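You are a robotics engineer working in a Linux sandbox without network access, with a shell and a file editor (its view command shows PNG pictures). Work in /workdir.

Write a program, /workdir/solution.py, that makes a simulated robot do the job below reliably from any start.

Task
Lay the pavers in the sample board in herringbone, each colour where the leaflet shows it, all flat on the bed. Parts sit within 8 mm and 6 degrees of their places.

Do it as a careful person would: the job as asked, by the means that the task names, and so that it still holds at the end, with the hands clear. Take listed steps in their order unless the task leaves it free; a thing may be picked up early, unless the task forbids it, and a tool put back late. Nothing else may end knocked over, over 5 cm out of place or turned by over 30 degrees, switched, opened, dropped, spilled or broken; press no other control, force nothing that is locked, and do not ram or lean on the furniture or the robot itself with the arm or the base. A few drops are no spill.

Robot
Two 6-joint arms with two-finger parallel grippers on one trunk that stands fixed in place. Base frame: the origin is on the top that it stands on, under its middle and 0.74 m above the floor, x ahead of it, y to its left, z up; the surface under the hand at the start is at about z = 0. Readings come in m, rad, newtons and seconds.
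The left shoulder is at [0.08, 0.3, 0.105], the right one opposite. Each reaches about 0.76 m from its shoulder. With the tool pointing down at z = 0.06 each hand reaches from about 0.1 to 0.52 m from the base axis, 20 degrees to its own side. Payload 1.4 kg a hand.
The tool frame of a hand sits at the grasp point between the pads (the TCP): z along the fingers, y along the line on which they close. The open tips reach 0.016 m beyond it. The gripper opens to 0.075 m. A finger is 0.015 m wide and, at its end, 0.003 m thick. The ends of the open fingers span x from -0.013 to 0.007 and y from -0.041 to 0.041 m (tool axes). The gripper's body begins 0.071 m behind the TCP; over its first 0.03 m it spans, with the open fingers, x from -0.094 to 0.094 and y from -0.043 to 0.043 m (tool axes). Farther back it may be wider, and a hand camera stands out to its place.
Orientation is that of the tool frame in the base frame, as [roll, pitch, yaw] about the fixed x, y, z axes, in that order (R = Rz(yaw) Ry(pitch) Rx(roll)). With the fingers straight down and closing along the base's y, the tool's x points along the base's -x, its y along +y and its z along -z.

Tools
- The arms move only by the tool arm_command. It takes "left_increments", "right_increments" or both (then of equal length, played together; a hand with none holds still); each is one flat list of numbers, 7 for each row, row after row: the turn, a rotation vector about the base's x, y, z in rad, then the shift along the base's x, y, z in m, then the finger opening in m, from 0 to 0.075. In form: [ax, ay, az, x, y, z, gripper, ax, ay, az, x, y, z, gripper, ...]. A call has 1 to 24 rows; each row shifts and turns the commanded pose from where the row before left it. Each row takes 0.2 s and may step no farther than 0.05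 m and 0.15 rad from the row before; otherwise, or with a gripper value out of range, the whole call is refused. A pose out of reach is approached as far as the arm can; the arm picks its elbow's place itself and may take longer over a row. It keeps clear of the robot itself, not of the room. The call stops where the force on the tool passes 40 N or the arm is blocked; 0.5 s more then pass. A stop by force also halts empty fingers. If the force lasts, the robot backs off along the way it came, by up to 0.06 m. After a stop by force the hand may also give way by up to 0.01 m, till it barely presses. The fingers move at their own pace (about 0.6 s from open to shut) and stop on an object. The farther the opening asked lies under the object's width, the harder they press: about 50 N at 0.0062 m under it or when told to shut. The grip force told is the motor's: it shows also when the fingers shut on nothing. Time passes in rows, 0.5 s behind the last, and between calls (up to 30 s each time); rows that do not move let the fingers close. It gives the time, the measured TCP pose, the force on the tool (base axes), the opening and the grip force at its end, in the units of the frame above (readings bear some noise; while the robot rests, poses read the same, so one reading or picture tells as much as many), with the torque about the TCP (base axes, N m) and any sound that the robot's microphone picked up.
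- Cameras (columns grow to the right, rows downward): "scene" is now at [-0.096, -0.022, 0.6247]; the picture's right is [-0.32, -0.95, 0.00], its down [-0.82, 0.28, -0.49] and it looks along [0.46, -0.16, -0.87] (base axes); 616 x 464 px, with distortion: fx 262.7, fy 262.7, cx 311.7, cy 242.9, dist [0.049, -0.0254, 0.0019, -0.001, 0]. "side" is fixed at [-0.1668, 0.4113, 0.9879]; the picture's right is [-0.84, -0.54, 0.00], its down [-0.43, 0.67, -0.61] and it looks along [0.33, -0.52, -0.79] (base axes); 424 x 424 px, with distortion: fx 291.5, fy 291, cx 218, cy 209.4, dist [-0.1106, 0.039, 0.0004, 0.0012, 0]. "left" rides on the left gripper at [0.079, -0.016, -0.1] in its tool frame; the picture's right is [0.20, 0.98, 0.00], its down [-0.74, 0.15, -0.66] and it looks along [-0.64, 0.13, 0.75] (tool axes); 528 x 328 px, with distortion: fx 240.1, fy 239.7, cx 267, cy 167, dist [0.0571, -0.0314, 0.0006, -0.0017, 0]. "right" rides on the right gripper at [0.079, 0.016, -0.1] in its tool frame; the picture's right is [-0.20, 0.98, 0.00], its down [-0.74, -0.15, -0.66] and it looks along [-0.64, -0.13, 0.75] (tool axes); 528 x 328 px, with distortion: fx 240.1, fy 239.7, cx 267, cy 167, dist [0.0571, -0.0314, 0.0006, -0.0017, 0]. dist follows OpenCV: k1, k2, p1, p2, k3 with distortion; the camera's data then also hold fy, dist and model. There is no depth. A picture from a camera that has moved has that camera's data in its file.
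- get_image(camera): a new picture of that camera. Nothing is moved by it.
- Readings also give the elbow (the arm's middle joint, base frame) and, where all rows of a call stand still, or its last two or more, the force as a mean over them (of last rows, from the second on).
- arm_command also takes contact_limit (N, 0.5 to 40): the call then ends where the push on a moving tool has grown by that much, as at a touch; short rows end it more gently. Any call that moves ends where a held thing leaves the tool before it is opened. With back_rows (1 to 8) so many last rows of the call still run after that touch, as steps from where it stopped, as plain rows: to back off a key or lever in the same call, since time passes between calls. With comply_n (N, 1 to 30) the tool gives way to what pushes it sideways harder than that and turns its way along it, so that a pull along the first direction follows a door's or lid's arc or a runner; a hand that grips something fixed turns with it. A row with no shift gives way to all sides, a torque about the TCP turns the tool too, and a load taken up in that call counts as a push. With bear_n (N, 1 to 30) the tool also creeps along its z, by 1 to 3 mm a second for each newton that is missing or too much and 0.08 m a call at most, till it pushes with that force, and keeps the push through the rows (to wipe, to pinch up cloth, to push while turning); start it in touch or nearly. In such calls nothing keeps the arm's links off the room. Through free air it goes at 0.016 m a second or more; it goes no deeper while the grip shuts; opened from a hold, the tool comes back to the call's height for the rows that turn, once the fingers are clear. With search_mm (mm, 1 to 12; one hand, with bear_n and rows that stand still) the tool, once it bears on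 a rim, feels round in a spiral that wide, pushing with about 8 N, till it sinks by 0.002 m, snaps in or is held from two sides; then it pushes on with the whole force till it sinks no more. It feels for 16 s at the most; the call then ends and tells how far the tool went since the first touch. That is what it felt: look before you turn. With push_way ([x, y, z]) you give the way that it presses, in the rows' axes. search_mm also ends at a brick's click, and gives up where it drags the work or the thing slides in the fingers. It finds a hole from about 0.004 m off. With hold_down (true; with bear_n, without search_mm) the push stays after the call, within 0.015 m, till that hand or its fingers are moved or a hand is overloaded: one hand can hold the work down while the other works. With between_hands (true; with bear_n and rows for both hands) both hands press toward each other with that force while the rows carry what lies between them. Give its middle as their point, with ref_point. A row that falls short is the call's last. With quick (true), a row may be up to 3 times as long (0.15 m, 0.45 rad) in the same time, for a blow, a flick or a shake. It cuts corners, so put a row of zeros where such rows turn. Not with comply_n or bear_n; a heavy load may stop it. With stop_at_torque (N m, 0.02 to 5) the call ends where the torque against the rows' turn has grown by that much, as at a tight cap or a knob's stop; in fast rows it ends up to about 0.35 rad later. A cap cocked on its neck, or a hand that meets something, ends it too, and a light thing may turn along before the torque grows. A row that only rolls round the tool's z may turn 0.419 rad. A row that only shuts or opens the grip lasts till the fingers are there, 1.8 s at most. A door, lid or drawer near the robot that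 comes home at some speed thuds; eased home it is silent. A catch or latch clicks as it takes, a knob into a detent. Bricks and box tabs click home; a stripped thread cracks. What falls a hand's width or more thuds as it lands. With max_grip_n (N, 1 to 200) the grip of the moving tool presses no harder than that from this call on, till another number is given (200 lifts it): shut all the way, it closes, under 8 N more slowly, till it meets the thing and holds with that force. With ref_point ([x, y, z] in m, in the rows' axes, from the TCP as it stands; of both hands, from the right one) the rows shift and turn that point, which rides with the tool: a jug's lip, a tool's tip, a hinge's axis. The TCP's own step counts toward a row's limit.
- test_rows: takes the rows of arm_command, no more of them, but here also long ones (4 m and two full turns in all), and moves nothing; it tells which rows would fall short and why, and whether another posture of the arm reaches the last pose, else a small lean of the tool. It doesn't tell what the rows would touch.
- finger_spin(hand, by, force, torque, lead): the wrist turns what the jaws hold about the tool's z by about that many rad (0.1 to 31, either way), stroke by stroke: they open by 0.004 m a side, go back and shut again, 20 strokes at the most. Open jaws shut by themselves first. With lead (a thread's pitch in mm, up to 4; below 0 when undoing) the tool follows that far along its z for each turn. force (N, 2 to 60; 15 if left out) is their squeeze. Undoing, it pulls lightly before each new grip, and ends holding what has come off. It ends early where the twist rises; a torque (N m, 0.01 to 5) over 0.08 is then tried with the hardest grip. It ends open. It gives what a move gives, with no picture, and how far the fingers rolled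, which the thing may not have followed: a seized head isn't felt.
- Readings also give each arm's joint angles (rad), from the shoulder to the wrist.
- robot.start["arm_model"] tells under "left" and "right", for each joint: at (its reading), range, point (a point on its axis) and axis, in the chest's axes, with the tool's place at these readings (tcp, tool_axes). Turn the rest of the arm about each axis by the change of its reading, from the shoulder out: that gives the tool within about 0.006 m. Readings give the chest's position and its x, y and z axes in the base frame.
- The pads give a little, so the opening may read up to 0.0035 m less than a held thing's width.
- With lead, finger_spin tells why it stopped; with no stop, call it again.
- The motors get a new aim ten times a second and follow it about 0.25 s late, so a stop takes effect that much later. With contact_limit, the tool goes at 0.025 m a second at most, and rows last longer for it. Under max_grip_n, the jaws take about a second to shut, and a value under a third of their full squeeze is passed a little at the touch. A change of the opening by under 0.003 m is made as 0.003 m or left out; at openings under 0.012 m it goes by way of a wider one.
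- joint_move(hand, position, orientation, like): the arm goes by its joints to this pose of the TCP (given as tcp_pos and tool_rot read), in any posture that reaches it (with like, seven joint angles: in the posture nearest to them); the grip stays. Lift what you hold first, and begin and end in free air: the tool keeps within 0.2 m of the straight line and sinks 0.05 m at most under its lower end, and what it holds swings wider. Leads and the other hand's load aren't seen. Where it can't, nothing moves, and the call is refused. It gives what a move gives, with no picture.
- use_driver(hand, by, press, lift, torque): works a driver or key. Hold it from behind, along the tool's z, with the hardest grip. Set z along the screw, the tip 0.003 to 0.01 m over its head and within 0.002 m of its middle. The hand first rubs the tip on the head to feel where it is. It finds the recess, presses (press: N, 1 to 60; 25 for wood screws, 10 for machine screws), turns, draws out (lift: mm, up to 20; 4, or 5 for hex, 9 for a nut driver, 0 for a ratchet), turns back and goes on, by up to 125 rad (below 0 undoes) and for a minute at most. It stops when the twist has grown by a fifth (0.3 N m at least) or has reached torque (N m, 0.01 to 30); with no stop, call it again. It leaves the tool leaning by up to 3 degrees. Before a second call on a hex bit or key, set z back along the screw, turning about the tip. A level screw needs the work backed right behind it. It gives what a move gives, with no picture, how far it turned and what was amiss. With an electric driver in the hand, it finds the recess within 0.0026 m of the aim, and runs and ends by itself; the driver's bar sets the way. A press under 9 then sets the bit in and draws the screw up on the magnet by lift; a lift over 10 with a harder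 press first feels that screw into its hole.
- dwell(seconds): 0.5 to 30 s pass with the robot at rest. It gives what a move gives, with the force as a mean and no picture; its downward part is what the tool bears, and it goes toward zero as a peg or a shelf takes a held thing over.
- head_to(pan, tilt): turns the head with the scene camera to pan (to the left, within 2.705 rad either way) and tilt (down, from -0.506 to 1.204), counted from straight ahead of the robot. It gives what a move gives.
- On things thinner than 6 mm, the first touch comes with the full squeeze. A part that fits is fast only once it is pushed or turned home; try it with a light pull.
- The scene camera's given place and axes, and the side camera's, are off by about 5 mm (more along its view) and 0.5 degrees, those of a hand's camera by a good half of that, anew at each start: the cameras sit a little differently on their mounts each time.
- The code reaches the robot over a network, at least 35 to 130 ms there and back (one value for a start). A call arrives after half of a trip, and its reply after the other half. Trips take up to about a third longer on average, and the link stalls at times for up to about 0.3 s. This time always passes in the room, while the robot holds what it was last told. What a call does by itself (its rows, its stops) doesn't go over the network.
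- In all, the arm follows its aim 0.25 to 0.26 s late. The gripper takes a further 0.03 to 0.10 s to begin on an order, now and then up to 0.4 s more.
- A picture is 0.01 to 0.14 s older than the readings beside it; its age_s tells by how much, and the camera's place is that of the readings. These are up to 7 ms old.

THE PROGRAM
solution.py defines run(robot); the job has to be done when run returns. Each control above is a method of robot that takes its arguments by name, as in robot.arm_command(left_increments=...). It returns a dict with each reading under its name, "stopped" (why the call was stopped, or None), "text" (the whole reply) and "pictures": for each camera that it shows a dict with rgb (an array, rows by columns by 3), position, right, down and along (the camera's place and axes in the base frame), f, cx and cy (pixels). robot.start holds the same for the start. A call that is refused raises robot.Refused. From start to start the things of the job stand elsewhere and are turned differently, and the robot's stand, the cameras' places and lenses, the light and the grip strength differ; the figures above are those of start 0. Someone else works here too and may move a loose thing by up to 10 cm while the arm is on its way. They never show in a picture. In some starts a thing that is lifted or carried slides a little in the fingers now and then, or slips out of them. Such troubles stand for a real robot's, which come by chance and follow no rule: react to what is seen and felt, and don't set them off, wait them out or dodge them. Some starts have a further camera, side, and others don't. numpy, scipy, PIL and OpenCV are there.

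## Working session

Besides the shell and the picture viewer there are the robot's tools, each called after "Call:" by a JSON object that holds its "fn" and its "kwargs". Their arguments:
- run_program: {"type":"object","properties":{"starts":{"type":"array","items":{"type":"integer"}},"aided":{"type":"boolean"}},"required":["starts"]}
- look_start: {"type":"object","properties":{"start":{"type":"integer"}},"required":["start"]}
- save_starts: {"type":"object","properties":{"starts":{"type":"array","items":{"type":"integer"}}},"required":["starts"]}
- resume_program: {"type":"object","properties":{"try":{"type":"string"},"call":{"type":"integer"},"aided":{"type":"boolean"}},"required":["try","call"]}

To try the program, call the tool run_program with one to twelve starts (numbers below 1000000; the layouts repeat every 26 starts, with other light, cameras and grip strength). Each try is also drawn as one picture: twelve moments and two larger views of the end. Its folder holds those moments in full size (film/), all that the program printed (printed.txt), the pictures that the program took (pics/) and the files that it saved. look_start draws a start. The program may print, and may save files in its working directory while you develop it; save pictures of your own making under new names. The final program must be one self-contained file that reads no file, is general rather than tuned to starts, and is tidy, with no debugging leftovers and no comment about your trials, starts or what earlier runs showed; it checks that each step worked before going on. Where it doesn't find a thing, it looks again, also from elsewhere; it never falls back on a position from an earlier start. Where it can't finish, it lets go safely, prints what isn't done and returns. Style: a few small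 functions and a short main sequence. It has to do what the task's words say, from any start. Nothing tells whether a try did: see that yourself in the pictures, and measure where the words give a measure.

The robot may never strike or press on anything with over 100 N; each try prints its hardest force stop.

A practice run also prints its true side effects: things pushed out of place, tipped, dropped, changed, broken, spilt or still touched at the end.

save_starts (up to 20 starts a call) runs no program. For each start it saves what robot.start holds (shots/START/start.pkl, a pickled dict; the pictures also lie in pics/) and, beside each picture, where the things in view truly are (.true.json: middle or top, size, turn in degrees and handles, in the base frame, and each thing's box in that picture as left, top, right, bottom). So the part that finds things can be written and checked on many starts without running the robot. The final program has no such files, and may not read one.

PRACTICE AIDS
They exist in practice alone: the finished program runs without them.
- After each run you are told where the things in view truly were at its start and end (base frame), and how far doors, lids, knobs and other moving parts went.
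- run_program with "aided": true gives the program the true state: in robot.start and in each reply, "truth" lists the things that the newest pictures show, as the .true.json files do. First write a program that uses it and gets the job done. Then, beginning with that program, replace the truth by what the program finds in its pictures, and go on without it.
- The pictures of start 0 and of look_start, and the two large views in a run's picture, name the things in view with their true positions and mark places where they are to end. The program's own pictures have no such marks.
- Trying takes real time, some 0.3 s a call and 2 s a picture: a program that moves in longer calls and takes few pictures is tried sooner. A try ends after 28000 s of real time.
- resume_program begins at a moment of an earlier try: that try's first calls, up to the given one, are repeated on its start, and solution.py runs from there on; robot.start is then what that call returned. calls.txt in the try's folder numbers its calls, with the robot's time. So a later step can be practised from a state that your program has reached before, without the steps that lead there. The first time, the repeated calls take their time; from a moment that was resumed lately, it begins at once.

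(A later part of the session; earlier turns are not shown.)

```bash
cd /workdir && ls && ls src dev && wc -l src/* && cat src/a_base.py src/b_vision.py
```

```text
__pycache__
dev
pics
runs
shots
solution.py
src
start0
dev:
ed.py
exp1.py
exp2.py
exp3.py
exp4.py
exp_common.py
kin.py
lib.py
mk.sh
mont.py
mot.py
score.py
t1.py
t10.py
t11.py
t12.py
t13.py
t2.py
t3.py
t4.py
t5.py
t6.py
t7.py
t8.py
t9.py
truth.py
u1.py
u2.py
u3.py
v1.py
v10.py
v11.py
v12.py
v13.py
v14.py
v2.py
v3.py
v4.py
v5.py
v6.py
v7.py
v8.py
v9.py
vis.py

src:
a_base.py
b_vision.py
c_arm.py
d_world.py
e_plan.py
f_steps.py
z_debug.py
   71 src/a_base.py
  272 src/b_vision.py
  223 src/c_arm.py
   72 src/d_world.py
  116 src/e_plan.py
  200 src/f_steps.py
   84 src/z_debug.py
 1038 total
"""Lay the pavers in the sample board in herringbone, in the order of the leaflet.

The head camera finds the board and the pavers. Each paver is gripped by its top edge and steered
by the hand camera, which fits box models to the edges in its pictures. Units: m and rad.
"""
from itertools import product

import cv2
import numpy as np
from numpy.linalg import inv, norm
from scipy import ndimage
from scipy.linalg import block_diag
from scipy.spatial.transform import Rotation

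# ---------------------------------------------------------------- the job

WIDTH, THICK, CHAMFER, PITCH = 0.05, 0.025, 0.003, 0.052
LENGTH = {"red": 0.102, "dark": 0.102, "buff": 0.05}
INNER, RIM, RIM_TOP, BED = np.array([0.156, 0.104]), 0.013, 0.026, 0.012
LAID_TOP = BED + THICK

# The leaflet's steps, seen with the board's label on top: colour, column and row of the middle.
# Dark pavers stand upright in that view. The last two numbers move a paver by so many mm to the
# right and up, closer to those before it, which leaves room for the ones that go in between.
PATTERN = [
    ("buff", 0, 0, -0.5, 0.3), ("dark", 0, 1.5, -0.5, 1.3), ("dark", 1, 0.5, -1.7, 0.3),
    ("buff", 2, 0, -2.9, 0.3), ("red", 3.5, 0, -3.5, 0.3), ("red", 2.5, 1, -2.9, 1.3),
    ("dark", 5, 0.5, 0.5, 0.3), ("red", 1.5, 2, -1.7, 2.0), ("red", 0.5, 3, -0.5, 0.7),
    ("dark", 4, 1.5, 1.0, 1.3), ("dark", 3, 2.5, 0.7, 0.7), ("buff", 2, 3, 0.0, 0.7),
    ("buff", 5, 2, 0.3, 1.3), ("red", 4.5, 3, 0.0, 0.7),
]


class GiveUp(Exception):
    """The job cannot go on."""


# ---------------------------------------------------------------- poses (4 x 4 matrices)

def twist(step):
    """The pose of a shift and a rotation vector, six numbers."""
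    place = np.eye(4)
    place[:3, 3] = step[:3]
    place[:3, :3] = cv2.Rodrigues(np.array(step[3:], float))[0]
    return place


def untwist(place):
    return np.r_[place[:3, 3], Rotation.from_matrix(place[:3, :3]).as_rotvec()]


def pose(x=0.0, y=0.0, z=0.0, roll=0.0, pitch=0.0, yaw=0.0):
    cr, cp, cy, sr, sp, sy = *np.cos([roll, pitch, yaw]), *np.sin([roll, pitch, yaw])
    return np.array([[cy * cp, cy * sp * sr - sy * cr, cy * sp * cr + sy * sr, x],
                     [sy * cp, sy * sp * sr + cy * cr, sy * sp * cr - cy * sr, y],
                     [-sp, cp * sr, cp * cr, z], [0, 0, 0, 1]])


def apply(place, points):
    return np.asarray(points) @ place[:3, :3].T + place[:3, 3]


def planar(shift, turn):
    """The doubt (the root of a covariance) about the pose of a thing that lies flat."""
    return np.diag([shift, shift, 0, 0, 0, turn])


def spatial(shift, turn):
    return np.diag(np.repeat([shift, turn], 3))


# ---------------------------------------------------------------- things and pictures

# Lightness and two hues (see tones), each less that of the table.
TONES = {"table": (0, 0, 0), "sand": (0.02, 0.41, 0.79), "wood": (-0.04, 0.66, 1.27),
         "green": (-0.2, -0.49, 0.45), "red": (-0.13, 1.19, 1.12), "dark": (-0.13, 0.24, 0.31),
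         "buff": (0.06, 0.51, 1.09), "white": (0.28, 0.24, 0.35)}
CORNERS = np.array([[x, y, z] for x in (-1, 1) for y in (-1, 1) for z in (-1, 1)], float)
EDGES = [(i, j) for i in range(8) for j in range(i) if i ^ j in (1, 2, 4)]
SIDE_SHADE = 0.16


def tones(rgb):
    """Colours as lightness and two hues; light and colour cast only add a constant to them."""
    return np.log(rgb + 8) @ np.float32([[0.133, 1.5, 0.75], [0.133, -1.5, 0.75], [0.133, 0, -1.5]])


def sample(image, pixels):
    flat = pixels.reshape(-1, pixels.shape[-2], 2).astype(np.float32)
    found = cv2.remap(image, flat, None, cv2.INTER_LINEAR)
    return found.reshape(pixels.shape[:-1] + image.shape[2:])


class Thing:
    """A rigid thing made of boxes, each with its middle, half size, colour and side shade."""

    def __init__(self, kind, place, half, boxes):
        self.kind, self.place, self.half, self.boxes = kind, place, np.array(half), boxes
        points, ways = [], []
        for middle, size, _, _ in boxes:
            for a, b in (middle + CORNERS * size)[EDGES,]:
                count = max(int(norm(b - a) / 0.003), 1)
                points += list(a + np.outer(np.arange(count) + 0.5, b - a) / count)
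                ways += [(b - a) / count] * count
        self.points, self.ways = np.array(points), np.array(ways)

    def corners(self):
        return apply(self.place, CORNERS * self.half)


def new_paver(kind, place):
    half = np.array([LENGTH[kind], WIDTH, THICK]) / 2
    body = ([0, 0, -CHAMFER / 2], half - [0, 0, CHAMFER / 2], kind, SIDE_SHADE)
    crown = ([0, 0, half[2] - CHAMFER / 2], [*half[:2] - CHAMFER, CHAMFER / 2], kind, 0)
    return Thing(kind, place, half, [body, crown])


def new_board(place):
    """The board, with its origin on the table under its middle and y toward its label."""
    (a, b), z = INNER, RIM_TOP / 2
    boxes = [([0, s * (b + RIM / 2), z], [a + RIM, RIM / 2, z], "wood", SIDE_SHADE) for s in (1, -1)]
    boxes += [([s * (a + RIM / 2), 0, z], [RIM / 2, b, z], "wood", SIDE_SHADE) for s in (1, -1)]
    boxes += [([0, 0, BED / 2], [a, b, BED / 2], "sand", 0),
              ([0, b + RIM + 0.0163, 0.0113], [0.11, 0.0163, 0.0113], "green", 0)]
    return Thing("board", place, [a + RIM, b + RIM, RIM_TOP], boxes)


class View:
    """A picture freed of distortion. Its camera sits at mount on a holder that is at place."""

    def __init__(self, picture):
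        self.focal = np.array([picture["f"], picture.get("fy", picture["f"])])
        self.centre = np.array([picture["cx"], picture["cy"]])
        lens = np.vstack([np.c_[np.diag(self.focal), self.centre], [0, 0, 1]])
        size = picture["rgb"].shape[1::-1]
        dist = np.array(picture.get("dist", np.zeros(5)), float)
        source, _ = cv2.initUndistortRectifyMap(lens, dist, None, lens, size, cv2.CV_32FC2)
        self.rgb = cv2.remap(np.float32(picture["rgb"]), source, None, cv2.INTER_CUBIC).clip(0, 255)
        self.usable = np.uint8(((source > 1) & (source < np.subtract(size, 2))).all(2))
        axes = Rotation.from_matrix(np.c_[picture["right"], picture["down"], picture["along"]])
        self.place, self.mount = twist([*picture["position"], *axes.as_rotvec()]), np.eye(4)

    def camera(self):
        return self.place @ self.mount

    def project(self, points):
        local = apply(inv(self.camera()), points)
        return local[..., :2] / np.maximum(local[..., 2:], 0.003) * self.focal + self.centre

    def paint(self, image, points, value):
        """Fill the outline of a convex body in an image of this view's size."""
        cv2.fillConvexPoly(image, cv2.convexHull(np.int32(self.project(points).round())), value)

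    def render(self, scene, pixels):
        """The depth and the tones that the scene would show at these pixels."""
        camera = self.camera()
        rays = np.c_[(pixels - self.centre) / self.focal, np.ones(len(pixels))] @ camera[:3, :3].T
        depth, tone = camera[2, 3] / np.maximum(-rays[:, 2], 1e-3), np.zeros_like(rays)
        for thing in scene:
            slow, eye = 1 / (rays @ thing.place[:3, :3] + 1e-12), apply(inv(thing.place), camera[:3, 3])
            for middle, size, colour, shade in thing.boxes:
                mid, span = (middle - eye) * slow, size * abs(slow)
                enter = (mid - span).max(1)
                hit = (enter > 0) & (enter < depth) & (enter < (mid + span).min(1))
                upward = abs(thing.place[2, :3])[(mid - span)[hit].argmax(1)]
                depth[hit], tone[hit] = enter[hit], TONES[colour] - np.outer(1 - upward, [shade, 0, 0])
        return depth, tone


# ---------------------------------------------------------------- fitting models to edges

def visible_edges(view, scene, things):
    """Points on the things' visible edges: place, owner, pixel, normal, step in tone and trust.
    Shadows shift creases, so these are trusted less than outlines."""
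    points = np.vstack([apply(t.place, t.points) for t in things])
    ways = np.vstack([t.ways @ t.place[:3, :3].T for t in things])
    owner = np.repeat(range(len(things)), [len(t.points) for t in things])
    pixels, depth = view.project(points), apply(inv(view.camera()), points)[:, 2]
    along = view.project(points + ways) - pixels
    length = norm(along, axis=1) + 1e-9
    inside = sample(cv2.erode(view.usable, np.ones((7, 7)), borderValue=0), pixels) > 0
    keep = inside & (depth > 0.03) & (np.diff(np.cumsum(length) // 5, prepend=0) > 0)
    normals = along[:, ::-1] * [1, -1] / length[:, None]
    points, owner, pixels, depth, normals = (a[keep] for a in (points, owner, pixels, depth, normals))
    seen, tone = view.render(scene, np.vstack([pixels, pixels + normals, pixels - normals]))
    beyond, steps = seen.reshape(3, -1) - depth, np.subtract(*np.split(tone, 3)[1:])
    sharp = np.array([t.kind != "board" for t in things])[owner]  # the rim's shading is too soft
    keep = (beyond[0] > -0.0007) & (norm(steps[:, 1:], axis=1) + sharp * abs(steps[:, 0]) > 0.06)
    trust = np.where(beyond.max(0) > 0.025 * depth, 1, 0.3)
    return [a[keep] for a in (points, owner, pixels, normals, steps, trust)]


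def edge_scores(view, pixels, normals, steps, reach):
    """Along each normal: how like the expected step the picture is, and where its edges peak."""
    offsets = np.arange(-reach - 2, reach + 2.1, 0.5)
    lines = pixels[:, None] + offsets[:, None] * normals[:, None]
    along = normals[:, None, ::-1] * [-1, 1]
    rgb = np.mean([sample(view.rgb, lines + k * along) for k in (-2, -1, 0, 1, 2)], 0)
    usable, tone = sample(view.usable, lines), tones(rgb)
    found, size = tone[:, 8:] - tone[:, :-8], norm(steps, axis=1)[:, None]
    agree = np.maximum(np.einsum("ntc,nc->nt", found, steps) / size, 0)
    score = np.minimum(agree / (0.6 * size), 1) * (agree / (norm(found, axis=2) + 1e-6)) ** 2
    slope = norm(rgb[:, 5:-1] - rgb[:, 1:-5], axis=2)
    a, b, c = slope[:, :-2], slope[:, 1:-1], slope[:, 2:]
    peak = (b >= a) & (b > c)
    where = offsets[4:-4] + 0.25 * peak * (a - c) / np.minimum(a - 2 * b + c, -1e-6)
    return score * usable[:, 8:] * usable[:, :-8] * peak, where


def coarse_step(effect, score, reach):
    """Search at random for the step, in units of the doubt, that brings most points onto edges."""
    basis, gain, ways = np.linalg.svd(effect, full_matrices=False)
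    basis, ways, gain = (basis * gain)[:, :6], ways[:6], gain[:6] / np.sqrt(len(effect)) + 1e-9
    random = np.random.default_rng(0)
    trials = random.normal(size=(4000, 6)) * 1.3
    for blur in np.geomspace(reach / 6, 1, 6):
        spread = ndimage.maximum_filter1d(score, int(4 * blur) | 1, mode="constant")
        spread = np.pad(ndimage.gaussian_filter1d(spread, blur), ((0, 0), (1, 1)))
        index = (2 * (trials @ basis.T + reach) + 1.5).astype(int).clip(0, spread.shape[1] - 1)
        value = spread[np.arange(len(spread)), index].mean(1) - 0.003 * (trials ** 2).sum(1)
        best = trials[np.argsort(-value)[:60]]
        trials = np.vstack([best, best.repeat(25, 0)
                            + random.normal(size=(1500, 6)) * np.minimum(0.5, 0.5 * blur / gain)])
    return best[0] @ ways


def fine_step(effect, score, where, trust, done):
    """Robust least squares on the edges nearby. Gives the step, its covariance and each point's support."""
    step = np.zeros_like(done)
    for width in np.geomspace(2, 0.7, 6):
        weight = score * np.exp(-0.5 * ((where - (effect @ step)[:, None]) / width) ** 2)
        weight /= weight.sum(1, keepdims=True) + 0.08
        support, scaled = weight.sum(1), effect.T * trust / (1.5 * width) ** 2
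        covariance = inv(scaled * support @ effect + np.eye(len(done)))
        step = covariance @ (scaled @ (weight * where).sum(1) - done)
    return step, covariance, support


def align(view, scene, doubt, reaches=(40, 12, 4, 4)):
    """Move the things in doubt, and the view if it is there too, till their edges meet the picture's,
    and narrow their doubts. Gives for each thing the share of its edges that the picture bears out."""
    things = [mover for mover in doubt if mover is not view]
    first, spread = [mover.place for mover in doubt], block_diag(*doubt.values())
    done = np.zeros(len(spread))
    for reach in reaches:
        points, owner, pixels, normals, steps, trust = visible_edges(view, scene, things)
        if len(points) < 10:
            return dict.fromkeys(things, 0)
        pull = np.stack([((view.project(points + 1e-4 * axis) - pixels) * normals).sum(1) / 1e-4
                         for axis in np.eye(3)], 1)
        effect = []
        for mover in doubt:
            local = pull @ mover.place[:3, :3]
            sign = -1 if mover is view else (owner == things.index(mover))[:, None]
            effect.append(sign * np.c_[local, np.cross(apply(inv(mover.place), points), local)])
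        effect = np.hstack(effect) @ spread
        score, where = edge_scores(view, pixels, normals, steps, reach)
        if reach > 5:
            step = coarse_step(effect, score, reach)
        else:
            step, covariance, support = fine_step(effect, score, where, trust, done)
        done += step
        for mover, place, change in zip(doubt, first, (spread @ done).reshape(-1, 6)):
            mover.place = place @ twist(change)
    for k, mover in enumerate(doubt):
        doubt[mover] = doubt[mover] @ np.linalg.cholesky(covariance[6 * k:6 * k + 6, 6 * k:6 * k + 6])
    return {t: support[owner == k].sum() / max((owner == k).sum(), 10) for k, t in enumerate(things)}


# ---------------------------------------------------------------- finding things on the table

CELL = 0.004
GRID = np.stack(np.meshgrid(np.arange(-0.2, 0.85, CELL), np.arange(-0.95, 0.95, CELL), [0],
                            indexing="ij"), -1)[:, :, 0]


def colour_masks(view):
    """A mask for each colour, judged against the table, which is the bluest large area."""
    tone = tones(cv2.GaussianBlur(view.rgb, (0, 0), 0.7))
    usable = tone[view.usable > 0]
    table = np.median(usable[usable[:, 2] < np.quantile(usable[:, 2], 0.25)], 0)
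    misfit = [norm((tone - table - known) * [0.75, 1, 1], axis=2) for known in TONES.values()]
    nearest = np.argmin(misfit, 0)
    return {name: np.float32(nearest == k) * view.usable for k, name in enumerate(TONES)}


def from_above(view, mask, height):
    return sample(mask, view.project(GRID + [0, 0, height]))


def band(half, yaw, inner, outer):
    """A filter that averages over what lies between two margins around a turned rectangle."""
    count = int((norm(half[:2]) + 0.03) / CELL)
    grid = np.moveaxis(np.mgrid[-count:count + 1, -count:count + 1], 0, -1) * CELL
    beyond = (abs(grid @ pose(yaw=yaw)[:2, :2]) - half[:2]).max(2)
    inside = np.float32((beyond > inner) & (beyond <= outer))
    return inside / inside.sum()


def matches(half, layers, least):
    """Poses (x, y, yaw) of a rectangle where the weighted bands of the layers sum up best."""
    yaws = np.arange(0, np.pi, np.pi / 24)
    scores = np.array([sum(cv2.filter2D(layer, -1, sum(w * band(half, yaw, a, b) for a, b, w in bands))
                           for layer, bands in layers) for yaw in yaws])
    best, found = scores.max(0), []
    while best.max() > least and len(found) < 8:
        cell = np.unravel_index(best.argmax(), best.shape)
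        found.append(pose(*GRID[cell], yaw=yaws[scores[:, cell[0], cell[1]].argmax()]))
        best[norm(GRID - GRID[cell], axis=2) < 1.6 * half[1]] = 0
    return found


def find_board(view, masks):
    """The board in this view, and how well it fits."""
    tan = from_above(view, masks["wood"] + masks["buff"] + masks["sand"], RIM_TOP)
    filled = tan + from_above(view, masks["red"] + masks["dark"], RIM_TOP)
    layers = [(tan, [(-RIM, 0, 0.7), (0.015, 0.03, -0.7)]), (filled, [(-1, 0, 0.3)])]
    for place in matches(INNER + RIM, layers, 0.55)[:1]:
        label = np.mgrid[-0.11:0.11:0.004, 0.12:0.16:0.004, 0.016:0.017].reshape(3, -1).T
        turns = [place, place @ pose(yaw=np.pi)]
        green = [sample(masks["green"], view.project(apply(turn, label))).mean() for turn in turns]
        board = new_board(turns[np.argmax(green)])
        fit = align(view, [board], {board: planar(0.01, 0.05) + spatial(0.002, 0.005)}, (12, 4, 4))[board]
        if np.ptp(green) > 0.03:
            board.place = pose(*board.place[:2, 3], yaw=untwist(board.place)[5])
            return board, fit
    return None, 0


def find_pavers(view, masks):
    """The pavers that lie flat on the table in this view, each with how well it fits."""
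    table = np.maximum(*(from_above(view, masks["table"], z) for z in (0, THICK)))
    found = []
    for kind in LENGTH:
        mask = masks[kind] + (masks["wood"] + masks["sand"] if kind == "buff" else 0)
        foot = np.minimum(*(from_above(view, mask, z) for z in (0.002, THICK - CHAMFER)))
        layers = [(foot, [(-1, -0.002, 0.8), (0.004, 0.012, -0.6)]), (table, [(0.004, 0.016, 0.2)])]
        for place in matches(np.array([LENGTH[kind], WIDTH]) / 2, layers, 0.62):
            paver = new_paver(kind, pose(z=THICK / 2) @ place)
            found.append((paver, align(view, [paver], {paver: planar(0.005, 0.1)}, (4, 4))[paver]))
    return found
```

```bash
cd /workdir && cat src/c_arm.py src/d_world.py
```

```text
# ---------------------------------------------------------------- the arms

UPPER_ARM, FOREARM, FOREARM_BEND, NECK, SHOULDER = 0.264, 0.2522, 0.2402, 0.074, (0.02, 0.105)
DOWN = pose(pitch=np.pi)
WRIST_TO_TOOL = DOWN @ pose(0.044, 0, 0.1663)
LOWEST = np.array([-2.4, -1.0, 0.36, -1.52, -1.5, -2.04])
HIGHEST = np.array([2.4, 2.0, 2.95, 1.52, 1.5, 2.04])
FRICTION = np.array([6, 17, 12, 10, 10, 10]) * 1e-3  # about how far each joint trails its command
TOLERANCE = np.array([12, 12, 6, 0.6, 0.6, 1.5]) * 1e-3  # of the fingertips' turn and shift
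# The errors of the readings: offsets of the joints, a shift of the foot, and a rest in the tool
# frame that wanders as the arm moves.
BIAS_DOUBT = np.repeat([0.035, 0.012, 0.003, 0.012], [6, 3, 3, 3])
PARKED, DRAWN_IN = np.array([0, -0.5, 1.7, 0.6, 0, 0]), np.array([0, 0.24, 1.54, 1.36, 0, 0])
OPEN, HOVER = 0.075, 0.05

# A finger in the tool frame, y counted from its pad: its lowest point, the tip's outline as the
# hand camera sees it, and its hull. BAR is the gripper's body.
TIP = np.array([-2, 0, 15.5]) * 1e-3
TIP_OUTLINE = np.array([(8.3, 5.3, -14), (8.2, 1.8, 12.2), (8.2, -0.6, 12.2), (-3.5, -0.8, 14.5),
                        (-14, -0.8, 0)]) * 1e-3
FINGER = np.array([(9, 3, 14), (9, -2, 14), (-4, -2, 16), (-45, -2, -50), (9, 26, -52), (9, 26, -90),
                   (9, 0, -90)]) * 1e-3
BAR = np.array([(x, y, z) for x, z in ((5, -58), (30, -100)) for y in (-60, 60)]) * 1e-3


def tool_at(joints):
    """The tool's pose in the frame of the arm's foot."""
    yaw, shoulder, elbow, wrist, side, roll = joints
    fore, tilt = shoulder + elbow - FOREARM_BEND, shoulder + elbow + wrist - np.pi
    links, angles = np.array([UPPER_ARM, FOREARM, -NECK]), np.array([shoulder, fore, tilt])
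    out, up = SHOULDER[0] + links @ np.sin(angles), SHOULDER[1] + links @ np.cos(angles)
    return pose(yaw=yaw) @ pose(out, 0, up, side, tilt) @ pose(yaw=roll) @ WRIST_TO_TOOL


def joints_at(tool):
    """The inverse of tool_at, also for arrays of poses. Out of reach, the elbow is straight."""
    x, y, z = np.moveaxis((tool @ inv(WRIST_TO_TOOL))[..., :3, :], (-2, -1), (0, 1))
    yaw = np.arctan2(y[3], x[3])
    x, y = x * np.cos(yaw) + y * np.sin(yaw), y * np.cos(yaw) - x * np.sin(yaw)
    tilt = np.arctan2(x[2], z[2])
    out, up = x[3] + NECK * np.sin(tilt) - SHOULDER[0], z[3] + NECK * np.cos(tilt) - SHOULDER[1]
    cosine = (out ** 2 + up ** 2 - UPPER_ARM ** 2 - FOREARM ** 2) / (2 * UPPER_ARM * FOREARM)
    bend = np.arccos(np.clip(cosine, -1, 1))
    shoulder = np.arctan2(out, up) - np.arctan2(FOREARM * np.sin(bend), UPPER_ARM + FOREARM * np.cos(bend))
    elbow = bend + FOREARM_BEND
    return np.stack([yaw, shoulder, elbow, tilt + np.pi - shoulder - elbow,
                     -np.arcsin(np.clip(y[2], -1, 1)), np.arctan2(y[0], y[1])], -1)


def row_between(a, b):
    """The turn and shift of an arm_command row that leads from one tool pose to another."""
    return np.r_[untwist(b @ inv(a))[3:], b[:3, 3] - a[:3, 3]]


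def both_fingers(points, opening):
    return [(points + [0, opening / 2, 0]) * [1, side, 1] for side in (-1, 1)]


def fingertip_shift(view, opening):
    """How far the fingertips lie from where the view, placed at the origin, has them; or None."""
    grey, shifts = view.rgb.mean(2), np.mgrid[-12:12.1:0.5, -12:12.1:0.5].reshape(2, -1).T
    effects, found = [], []
    for side, outline in zip((-1, 1), both_fingers(TIP_OUTLINE, opening)):
        corners, pixels, outward = view.project(outline), [], []
        for a, b in zip(corners, corners[1:]):
            count = max(int(norm(b - a) / 1.5), 2)
            pixels += list(a + np.outer(np.arange(count) + 0.5, b - a) / count)
            outward += [(b - a)[::-1] * [-side, side] / norm(b - a)] * count
        pixels = pixels + shifts[:, None]
        contrast = np.tanh((sample(grey, pixels + outward) - sample(grey, pixels - outward)) / 25).mean(1)
        if contrast.max() < 0.35:
            return None
        found += list(np.average(shifts, 0, np.maximum(contrast - 0.9 * contrast.max(), 0)))
        effects += list((view.project(outline[1] + np.eye(3) * 1e-3) - corners[1]).T * 1e3)
    shift = np.linalg.lstsq(effects, found, rcond=None)[0]
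    return shift if norm(effects @ shift - found) < 2 else None


class Arm:
    """An arm with its hand camera. It learns from its pictures where its tool truly is."""

    def __init__(self, robot, side):
        self.robot, self.side = robot, side
        self.foot = pose(*np.add(robot.start["arm_model"][side]["point"][0], robot.start["chest position"])[:2])
        self.read(robot.start)
        self.command, self.grip = self.joints, OPEN
        self.sag, self.friction, self.heading = np.zeros(6), FRICTION, np.zeros(6)
        self.bias, self.covariance = np.zeros(len(BIAS_DOUBT)), np.diag(BIAS_DOUBT ** 2)
        self.mount = inv(self.place()) @ View(robot.start["pictures"][side]).place
        self.tip_shifts = []
        self.held, self.hold = None, None  # the paver in the fingers and its pose in the tool frame

    def read(self, reply):
        tool = pose(*reply[self.side + "_tcp_pos"], *reply[self.side + "_tool_rot"])
        self.joints, self.opening = joints_at(inv(self.foot) @ tool), reply[self.side + "_opening"]

    def place(self, change=0):
        """The tool's true pose, as far as it is known."""
        bias = self.bias + change
        return pose(*bias[6:9]) @ self.foot @ tool_at(self.joints + bias[:6]) @ twist(bias[9:])

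    def joints_for(self, place):
        return joints_at(inv(pose(*self.bias[6:9]) @ self.foot) @ place @ inv(twist(self.bias[9:]))) - self.bias[:6]

    def play(self, commands):
        """Send joint commands as rows. False if the arm was stopped or fell short."""
        tools, before = [tool_at(joints) for joints in [self.command, *commands]], self.joints
        rows = [[*row_between(a, b), self.grip] for a, b in zip(tools, tools[1:])]
        for first in range(0, len(rows), 24):
            reply = self.robot.arm_command(**{self.side + "_increments": np.ravel(rows[first:first + 24]).tolist()})
            done = not reply["stopped"] and not any("out of reach" in key for key in reply)
            if not done:
                break
        self.read(reply)
        self.forget(0.08 + 1.5 * norm(self.joints - before))
        self.command = commands[-1] if done else self.joints
        if done:
            self.note_lag(self.joints - before)
        return done

    def note_lag(self, step):
        """Learn each joint's sag and friction from how far it trails its command after this step."""
        lag, moved = self.command - self.joints - self.sag, abs(step) > 0.005
        way = np.where(moved, np.sign(step), np.sign(lag) * (abs(lag) > self.friction))
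        turned = (way * self.heading < 0) & (norm(step) < 0.4)
        self.friction = np.clip(self.friction + 0.4 * turned * (way * lag - self.friction), FRICTION / 2, 2 * FRICTION)
        self.sag += abs(way) * lag - way * self.friction
        self.heading = np.where(moved, way, self.heading)

    def move(self, goal, pace=0.035):
        """Go to these joint angles at so many m a row, leading each joint by its sag and friction."""
        way = np.sign(goal - self.joints) * (abs(goal - self.joints) > 1e-4)
        lead = np.where(way == 0, self.command - self.joints, self.sag + way * self.friction)
        tools = [tool_at(joints) for joints in np.linspace(self.joints, goal, 9)]
        rows = np.array([row_between(a, b) for a, b in zip(tools, tools[1:])])
        count = 8 * max(norm(rows[:, :3], axis=1).max() / 4, norm(rows[:, 3:], axis=1).max()) / pace
        commands = np.linspace(self.joints, goal, int(count) + 2) + lead
        return self.play(np.clip([*commands, commands[-1]], LOWEST, HIGHEST))

    def go(self, place, pace=0.01):
        """A short move. Joints that would add more scatter than they mend stay as they are."""
        goal, tips = self.joints_for(place), self.place() @ pose(*TIP)
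        if (goal < LOWEST + 0.02).any() or (goal > HIGHEST - 0.02).any():
            return False
        effect = np.array([row_between(tips, self.place(step) @ pose(*TIP)) / TOLERANCE
                           for step in np.eye(6, len(self.bias)) * 1e-4]).T / 1e-4
        wanted, options = effect @ (goal - self.joints), []
        for used in product((0, 1), repeat=6):
            step = np.linalg.lstsq(effect * used, wanted, rcond=1e-6)[0] * used
            scatter = np.where(step * self.heading < 0, 0.3 * self.friction, 0.001) * used
            options.append((norm(effect @ step - wanted) ** 2 + norm(effect * scatter) ** 2, step))
        return self.move(self.joints + min(options, key=lambda option: option[0])[1], pace)

    def drawn_in(self, joints):
        """The posture near this one in which the arm swings round clear of everything."""
        inward = -np.sign(self.foot[1, 3])
        return np.r_[inward * min(inward * joints[0], 0.85), DRAWN_IN[1:5], joints[5]]

    def travel(self, goal):
        """A long move to these joint angles, from above one place to above another."""
        for joints in (self.drawn_in(self.joints), self.drawn_in(goal), goal):
            if not self.move(joints) and not self.move(joints):
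                return False
        return True

    def park(self, posture=PARKED, outward=0):
        """Raise the arm out of the way."""
        goal = posture + np.eye(6)[0] * outward * np.sign(self.foot[1, 3])
        if self.place()[2, 3] < 0.2:
            self.move(self.drawn_in(self.joints))
        if abs(self.joints - goal).max() > 0.15:
            self.move(goal)

    def set_grip(self, opening):
        self.grip = opening
        self.play([self.command])
        self.forget(0.3)

    def lift(self):
        """Straight up, till the fingertips hover; a second time, since the sag changes with the load."""
        goal = pose(z=max(HOVER + THICK - apply(self.place(), TIP)[2], 0.01)) @ self.place()
        for _ in range(2):
            self.move(np.clip(self.joints_for(goal), LOWEST, HIGHEST), 0.01)

    def holding(self):
        return abs(self.opening - WIDTH) < 0.006

    def picture(self):
        """A view from the hand camera with the fingers masked."""
        view = View(self.robot.get_image(camera=self.side)["pictures"][self.side])
        view.place, view.mount = np.eye(4), self.mount
        if self.opening > 0.07 and len(self.tip_shifts) < 9:
            shift = fingertip_shift(view, self.opening)
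            self.tip_shifts += [] if shift is None else [shift]
        if self.tip_shifts:
            view.mount = pose(*-np.median(self.tip_shifts, 0)) @ self.mount
        for part in [*both_fingers(FINGER, self.opening), BAR]:
            view.paint(view.usable, part, 0)
        view.place = self.place()
        return view

    def doubt(self):
        """The doubt about the tool's pose, and the covariance of the bias with that pose."""
        back = inv(self.place())
        effect = np.array([untwist(back @ self.place(step)) for step in np.eye(len(self.bias)) * 1e-4]).T / 1e-4
        return np.linalg.cholesky(effect @ self.covariance @ effect.T), self.covariance @ effect.T

    def learn(self, seen, doubt):
        """A Kalman filter's step: the tool was seen at this pose, and this doubt is left."""
        before, link = self.doubt()
        gain = link @ inv(before @ before.T)
        self.covariance -= gain @ (before @ before.T - doubt @ doubt.T) @ gain.T
        self.bias += gain @ untwist(inv(self.place()) @ seen)
        self.bias[9:] += untwist(inv(self.place()) @ seen)

    def forget(self, share):
        """Let the bias wander by this share of its doubt; its lasting parts do so far less."""
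        share = min(share, 1) * np.repeat([0.1, 1], [9, 6])
        keep = np.sqrt(1 - share ** 2)
        self.bias *= keep
        self.covariance = self.covariance * np.outer(keep, keep) + np.diag((share * BIAS_DOUBT) ** 2)


# ---------------------------------------------------------------- what stands where

HEAD_PANS, HEAD_TILT = (0.8, 0, -0.8), 1.05
STRETCHED = np.array([0, 0.3, 0.65, 0.8, 0, 0])


class World:
    """The robot, and all that it knows of the table."""

    def __init__(self, robot):
        self.robot = robot
        self.arms = [Arm(robot, side) for side in ("left", "right")]
        self.board, self.laid, self.loose = None, [], []
        self.clear = np.zeros(GRID.shape[:2], bool)  # where nothing tall stands
        self.blocked = None  # how deep each cell lies in what is not clear
        self.setbacks = []  # tool poses at which something went wrong

    def scene(self):
        return [self.board, *self.laid, *self.loose]


def gap(things, points):
    """The least distance, seen from above, from each point to the things; below 0 inside one."""
    return np.min([(abs(apply(inv(thing.place), points) - middle) - size)[..., :2].max(-1)
                   for thing in things for middle, size, _, _ in thing.boxes], 0)


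def head_views(world):
    """Pictures of the whole table, with the arms in two postures so that they hide nothing."""
    for posture in (STRETCHED, PARKED):
        for arm in world.arms:
            arm.park(posture)
        for pan in HEAD_PANS[::1 if posture is PARKED else -1]:
            world.robot.head_to(pan=pan, tilt=HEAD_TILT)
            world.robot.dwell(seconds=0.5)
            yield View(world.robot.get_image(camera="scene")["pictures"]["scene"])


def survey(world):
    """Find the board, the loose pavers and the free part of the table afresh."""
    boards, pavers = [], []
    for view in head_views(world):
        masks = colour_masks(view)
        found = [(thing, fit) for thing, fit in [find_board(view, masks), *find_pavers(view, masks)] if fit > 0.68]
        things = [thing for thing, _ in found]
        if things:
            align(view, things, {view: spatial(0.005, 0.01), **dict.fromkeys(things, planar(0.05, 0.1))}, (4, 4, 4))
        for thing, fit in found:
            (boards if thing.kind == "board" else pavers).append((fit, thing))
            view.paint(masks["table"], apply(thing.place, CORNERS * (thing.half + 0.006)), 1)
        world.clear |= from_above(view, masks["table"], 0) > 0.5
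    if boards:
        board = max(boards, key=lambda pair: pair[0])[1]
        if world.board is None or norm(board.corners() - world.board.corners(), axis=1).max() > 0.025:
            for paver in world.laid:
                paver.place = board.place @ inv(world.board.place) @ paver.place
            world.board = board
    if world.board is None:
        raise GiveUp("the board is not to be seen")
    world.loose = []
    for _, paver in sorted(pavers, key=lambda pair: -pair[0]):
        if gap(world.scene(), paver.place[:3, 3]) > 0.005:
            world.loose.append(paver)
    world.clear |= gap([world.board], GRID) < 0.01
    world.blocked = np.float32(ndimage.distance_transform_edt(~world.clear) * CELL)


def blocked_depth(world, points):
    cells = ((points[..., :2] - GRID[0, 0, :2]) / CELL).round().astype(int).clip(0, np.subtract(GRID.shape[:2], 1))
    return world.blocked[cells[..., 0], cells[..., 1]]
```

```bash
cd /workdir && cat src/e_plan.py src/f_steps.py
```

```text
# ---------------------------------------------------------------- planning

GRIP_DEPTH = 0.009
LEANS = np.array([0, 0.15, 0.3, 0.45, 0.6, -0.15, -0.3])  # of the fingers, toward the hand camera
GRASPS = np.array([pose(z=THICK / 2 - GRIP_DEPTH) @ DOWN @ pose(pitch=lean) @ pose(*-TIP) for lean in LEANS])
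STRAIGHT = np.array([0, 0, 0.3, 0, 0, 0])  # a nearly straight elbow has no reach in reserve
HAND = np.array([(x, y, -0.085) for x in (-0.095, -0.045, 0.03, 0.1) for y in (-0.045, 0.045)])
FINGER_ROOM = np.array([(x, y, 0) for x in (-0.015, 0.01) for y in (-0.042, -0.03, 0.03, 0.042)])


def turns(kind, place):
    """The poses in which a paver of this kind fills the same place."""
    return np.array([place @ pose(yaw=yaw) for yaw in np.arange(0, 6, np.pi / 2 if kind == "buff" else np.pi)])


def post_room(world, tools):
    """The room between the gripper's body and the robot's own posts: the neck and the arms' feet."""
    feet = [np.zeros(2)] + [arm.foot[:2, 3] for arm in world.arms]
    posts = np.array([(*foot, z) for foot in feet for z in np.arange(0, 0.16, 0.03)])
    local = (posts - tools[..., None, :3, 3]) @ tools[..., :3, :3]
    return norm(np.maximum(abs(local - [0, 0, -0.135]) - [0.097, 0.045, 0.065], 0), axis=-1).min(-1)


def strain(world, arm, tools):
    """A cost for tool poses, near joint limits and tall things; infinite out of reach."""
    joints = np.array([arm.joints_for(pose(z=rise) @ tools) for rise in (0, HOVER)])
    margin = np.minimum(joints - LOWEST - STRAIGHT, HIGHEST - joints).min((0, -1))
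    hand = HAND @ np.swapaxes(tools[..., :3, :3], -1, -2) + tools[..., None, :3, 3]
    room = post_room(world, tools)
    cost = 3 * np.maximum(0.25 - margin, 0) + 15 * blocked_depth(world, hand).max(-1) + 30 * np.maximum(0.09 - room, 0)
    for setback in world.setbacks:
        cost += norm(hand - apply(setback, HAND), axis=-1).max(-1) < 0.03
    return np.where((margin > 0.08) & (room > 0.05), cost, np.inf)


def grasp_costs(world, kind, place, others=None):
    """For each arm, lean and turn: the cost of holding a paver at this place among others."""
    places = turns(kind, place)
    costs = np.array([strain(world, arm, places @ GRASPS[:, None]) for arm in world.arms]) + abs(LEANS)[:, None] / 2
    if others:
        costs += [300 * max(0.004 - gap(others, apply(turn, FINGER_ROOM)).min(), 0) for turn in places]
    return costs


def best_carry(source, target):
    """From the grasp costs at two places: cost, arm, lean, turn at the source, turn at the target."""
    total = source.min(2) + target.min(2)
    arm, lean = np.unravel_index(total.argmin(), total.shape)
    return total[arm, lean], arm, lean, source[arm, lean].argmin(), target[arm, lean].argmin()


def free_spots(world, paver, others):
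    """Places on the table with room for this paver and the fingers."""
    room = np.array([(x, y, 0) for x in np.linspace(-1, 1, 7) for y in np.linspace(-1, 1, 5)]) * [
        paver.half[0] + 0.015, 0.055, 0]
    spots = np.array([pose(x, y, THICK / 2, yaw=yaw) for x in np.arange(0.1, 0.56, 0.03)
                      for y in np.arange(-0.6, 0.61, 0.03) for yaw in np.arange(0, 3, np.pi / 4)])
    points = room @ np.swapaxes(spots[:, :3, :3], 1, 2) + spots[:, None, :3, 3]
    return spots[(gap(others, points).min(1) > 0.005) & (blocked_depth(world, points).max(1) < 0.005)]


def plan_carry(world, kind, slot):
    """The cheapest way to bring a paver of this kind to the slot, or else nearer to it.
    Gives the arm, the paver, its turned pose, the grasp, the goal and whether that is the slot."""
    at_slot, options = grasp_costs(world, kind, slot), []
    sources = {paver: grasp_costs(world, kind, paver.place, [t for t in world.scene() if t is not paver])
               for paver in world.loose if paver.kind == kind}
    for paver, at_source in sources.items():
        options.append((*best_carry(at_source, at_slot), paver, slot))
    if sources and min(option[0] for option in options) > at_slot.min() + 1:
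        paver = min(sources, key=lambda p: sources[p].min())
        others = [t for t in world.scene() if t is not paver]
        for spot in free_spots(world, paver, others) if sources[paver].min() < np.inf else []:
            at_spot = grasp_costs(world, kind, spot)
            cost, *first = best_carry(sources[paver], at_spot)
            options.append((cost + best_carry(at_spot, at_slot)[0] + 0.8, *first, paver, spot))
    cost, arm, lean, turn, goal_turn, paver, goal = min(options, key=lambda o: o[0], default=[np.inf] * 7)
    if cost == np.inf:
        return None
    paver.place = turns(kind, paver.place)[turn]
    return world.arms[arm], paver, GRASPS[lean], turns(kind, goal)[goal_turn], goal is slot


def slot_of(step):
    """A step's place in the board's frame."""
    kind, column, row, right, up = step
    return pose((column - 2.5) * PITCH + right / 1000, (1.5 - row) * PITCH + up / 1000, BED + THICK / 2,
                yaw=np.pi / 2 * (kind == "dark"))


def within(world, paver, slot, walls, joint):
    """The slot shifted to keep a joint from these walls, or midway where there is no room for it."""
    middle, half = slot[:2, 3], abs(slot[:2, :3]) @ paver.half
    low, high = np.full(2, -np.inf), np.full(2, np.inf)
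    for wall in walls:
        corners = apply(inv(world.board.place), wall)[:, :2]
        before, after = middle - half - corners.max(0), corners.min(0) - middle - half
        apart = np.maximum(before, after)
        axis = apart.argmax()
        if before[axis] > after[axis]:
            low[axis] = max(low[axis], -before[axis])
        else:
            high[axis] = min(high[axis], after[axis])
    joint = np.minimum(joint, (high - low) / 2)
    return pose(*np.clip(0, low + joint, high - joint)) @ slot


def way_in(world, paver, slot):
    """Where the paver passes the tops of the laid ones, where it passes the rim, and where it is let go."""
    pavers = [laid.corners() for laid in world.laid]
    rim = [apply(world.board.place, middle + CORNERS * size) for middle, size, _, _ in world.board.boxes[:4]]
    final = within(world, paver, slot, pavers + rim, 0.0008)
    past_rim = within(world, paver, within(world, paver, final, rim, 0.003), pavers + rim, 0.0002)
    return [world.board.place @ aim for aim in (within(world, paver, past_rim, pavers, 0.003), past_rim, final)]


# ---------------------------------------------------------------- picking and laying

GOOD_FIT = 0.55
HOLD_DOUBT = np.diag([0.003, 0.0003, 0.003, 0.005, 0.05, 0.003])  # it can only slide along the pads


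def find_hold(world, arm, view):
    """The held paver stays where it was in the hand unless the picture clearly shows that it slid."""
    paver, scene = arm.held, world.scene() + [arm.held]
    paver.place = view.place @ arm.hold
    still = align(view, scene, {paver: planar(0, 0)}, (4,))[paver]
    if align(view, scene, {paver: HOLD_DOUBT}, (20, 4, 4))[paver] > still + 0.15:
        arm.hold = inv(view.place) @ paver.place
    view.paint(view.usable, apply(view.place @ arm.hold, CORNERS * paver.half), 0)


def look(world, arm, doubt):
    """Steer by a picture: find the held paver in the hand, and the hand among the things in doubt."""
    view, before = arm.picture(), {thing: thing.place for thing in doubt}
    if arm.held:
        find_hold(world, arm, view)
    doubt = {view: arm.doubt()[0], **doubt}
    fits = align(view, world.scene(), doubt, (48, 12, 4, 4) if abs(doubt[view]).max() > 0.01 else (12, 4, 4))
    found = max(fits.values()) > GOOD_FIT
    if found:
        arm.learn(view.place, doubt[view])
    else:
        for thing, place in before.items():
            thing.place = place
    if arm.held:
        arm.held.place = arm.place() @ arm.hold
    return fits if found else None


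def look_at_board(world, arm, shift=0.0004):
    return look(world, arm, {world.board: planar(0, 0), **dict.fromkeys(world.laid, planar(shift, 10 * shift))})


def miss(paver, goal):
    """How far the paver's lower corners are from those of the goal, seen from above."""
    corners = CORNERS[::2] * paver.half
    return abs(apply(paver.place, corners) - apply(goal, corners))[:, :2].max()


def reach_down(world, arm, paver, grasp):
    """Bring the open fingers round the paver, steering by it. False if that fails."""
    if not arm.travel(arm.joints_for(pose(z=HOVER) @ paver.place @ grasp)):
        return False
    if not look(world, arm, {paver: planar(0.01, 0.06)}):
        return False
    for rise, near in ((0.02, 0.005), (0, 0.0015)):
        for _ in range(4):
            if not arm.go(pose(z=rise) @ paver.place @ grasp, 0.008):
                return False
            if not look(world, arm, {paver: planar(0.001, 0.02)}):
                return False
            error = untwist(inv(paver.place) @ pose(z=-rise) @ arm.place() @ pose(*TIP) @ inv(grasp @ pose(*TIP)))
            if (abs(error) < [0.003, 0.004, near, 0.04, 0.04, 0.06]).all():
                break
    return True


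def pick(world, arm, paver, grasp):
    """Grip the paver by its top edge and lift it. False if it is not there or does not come."""
    for other in world.arms:
        if other is not arm:
            other.park(outward=0.5)
    arm.grip = OPEN
    if not reach_down(world, arm, paver, grasp):
        arm.lift()
        return False
    arm.set_grip(0)
    along, _, depth, _, pitch, _ = untwist(inv(grasp) @ inv(paver.place) @ arm.place())
    arm.hold = inv(grasp @ pose(along, 0, depth, pitch=pitch))
    arm.lift()
    if not arm.holding():
        arm.set_grip(OPEN)
        return False
    world.loose.remove(paver)
    view = arm.picture()
    paver.place = view.place @ arm.hold
    align(view, world.scene() + [paver], {paver: HOLD_DOUBT + spatial(0.001, 0.01)}, (20, 4, 4))
    arm.held, arm.hold = paver, inv(view.place) @ paver.place
    return True


def release(arm):
    """Let go of the paver and lift the hand clear."""
    arm.set_grip(WIDTH + 0.007)
    arm.held = None
    arm.lift()
    arm.set_grip(OPEN)


def set_down(world, arm, spot):
    """Put the held paver on the table. False if it was lost or is not seen to lie there."""
    paver, tool = arm.held, spot @ inv(arm.hold)
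    arm.travel(arm.joints_for(pose(z=HOVER) @ tool))
    for rise in (0.02, 0.005):
        arm.go(pose(z=rise) @ tool, 0.006)
    paver.place = spot
    world.loose.append(paver)
    release(arm)
    return bool(look(world, arm, {paver: planar(0.003, 0.04)}))


def bottom(paver):
    return paver.corners()[:, 2].min()


def lower_to(world, arm, aim, height, pace=0.002):
    """Move the held paver over the aim, with its bottom at this height. False if it is lost or not seen."""
    arm.go(pose(z=height + THICK / 2 - aim[2, 3]) @ aim @ inv(arm.hold), pace)
    return arm.holding() and bool(look_at_board(world, arm))


def insert(world, arm, slot):
    """One try at lowering the held paver into its slot. True once it is in, None if it is lost.
    It is steered to its aim just above the laid pavers, above the rim, and as deep as the fingers allow."""
    paver = arm.held
    for stage, gate in enumerate((LAID_TOP + 0.004, RIM_TOP + 0.003, BED + 0.002)):
        waits = 0
        while waits < 4:
            tips = apply(inv(arm.hold), both_fingers(TIP, WIDTH))[..., 2].min() + THICK / 2
            aim, was = way_in(world, paver, slot)[stage], bottom(paver)
            floor = max(gate, LAID_TOP + 0.0005 - tips) if stage else gate
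            if was < floor + 0.002 and miss(paver, aim) < 0.001:
                break
            height = max(floor, was - 0.005) if stage else max(floor, (was + floor) / 2 - 0.003)
            if not lower_to(world, arm, aim, min(height, was + 0.003 * (stage == 0))):
                return None
            waits += bottom(paver) > was - 0.001
        if bottom(paver) > floor + 0.003:
            return False
    return True


def lay(world, arm, slot):
    """Lay the held paver in the slot, given in the board's frame. False if it was lost."""
    paver = arm.held
    arm.travel(arm.joints_for(pose(z=HOVER) @ world.board.place @ slot @ inv(arm.hold)))
    if not arm.holding() or not look_at_board(world, arm, 0.0015):
        return False
    for _ in range(5):
        done = insert(world, arm, slot)
        if done is None:
            return False
        if done:
            break
        arm.lift()
    else:
        raise GiveUp("a paver does not go into its place")
    paver.place = pose(*paver.place[:2, 3], BED + THICK / 2, yaw=np.arctan2(paver.place[1, 0], paver.place[0, 0]))
    world.laid.append(paver)
    release(arm)
    look_at_board(world, arm, 0.0015)
    return True


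def drag_nearer(world, kind):
    """Hook a fingertip behind a paver that is too far away to grip, and pull it in."""
    pairs = [(arm, paver) for arm in world.arms for paver in world.loose if paver.kind == kind]
    arm, paver = min(pairs, key=lambda pair: norm(pair[1].place[:2, 3] - pair[0].foot[:2, 3]))
    raise GiveUp("drag")


def fill(world, step):
    """Bring a paver of the step's colour into the step's slot."""
    kind = step[0]
    for _ in range(10):
        plan = plan_carry(world, kind, world.board.place @ slot_of(step))
        if plan is None:
            if any(paver.kind == kind for paver in world.loose):
                drag_nearer(world, kind)
        else:
            arm, paver, grasp, goal, to_slot = plan
            if pick(world, arm, paver, grasp):
                if to_slot and lay(world, arm, inv(world.board.place) @ goal):
                    return
                if not to_slot and set_down(world, arm, goal):
                    continue
                if arm.held:
                    if arm.holding():
                        raise GiveUp("lost sight")
                    arm.held = None
                    arm.lift()
        survey(world)
    raise GiveUp(f"no {kind} paver could be brought to its place")


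def run(robot):
    world = World(robot)
    try:
        survey(world)
        for step in PATTERN:
            fill(world, step)
    except GiveUp as reason:
        print(f"Not done: {reason}; {len(world.laid)} of {len(PATTERN)} pavers are laid.")
    for arm in world.arms:
        arm.park()
```

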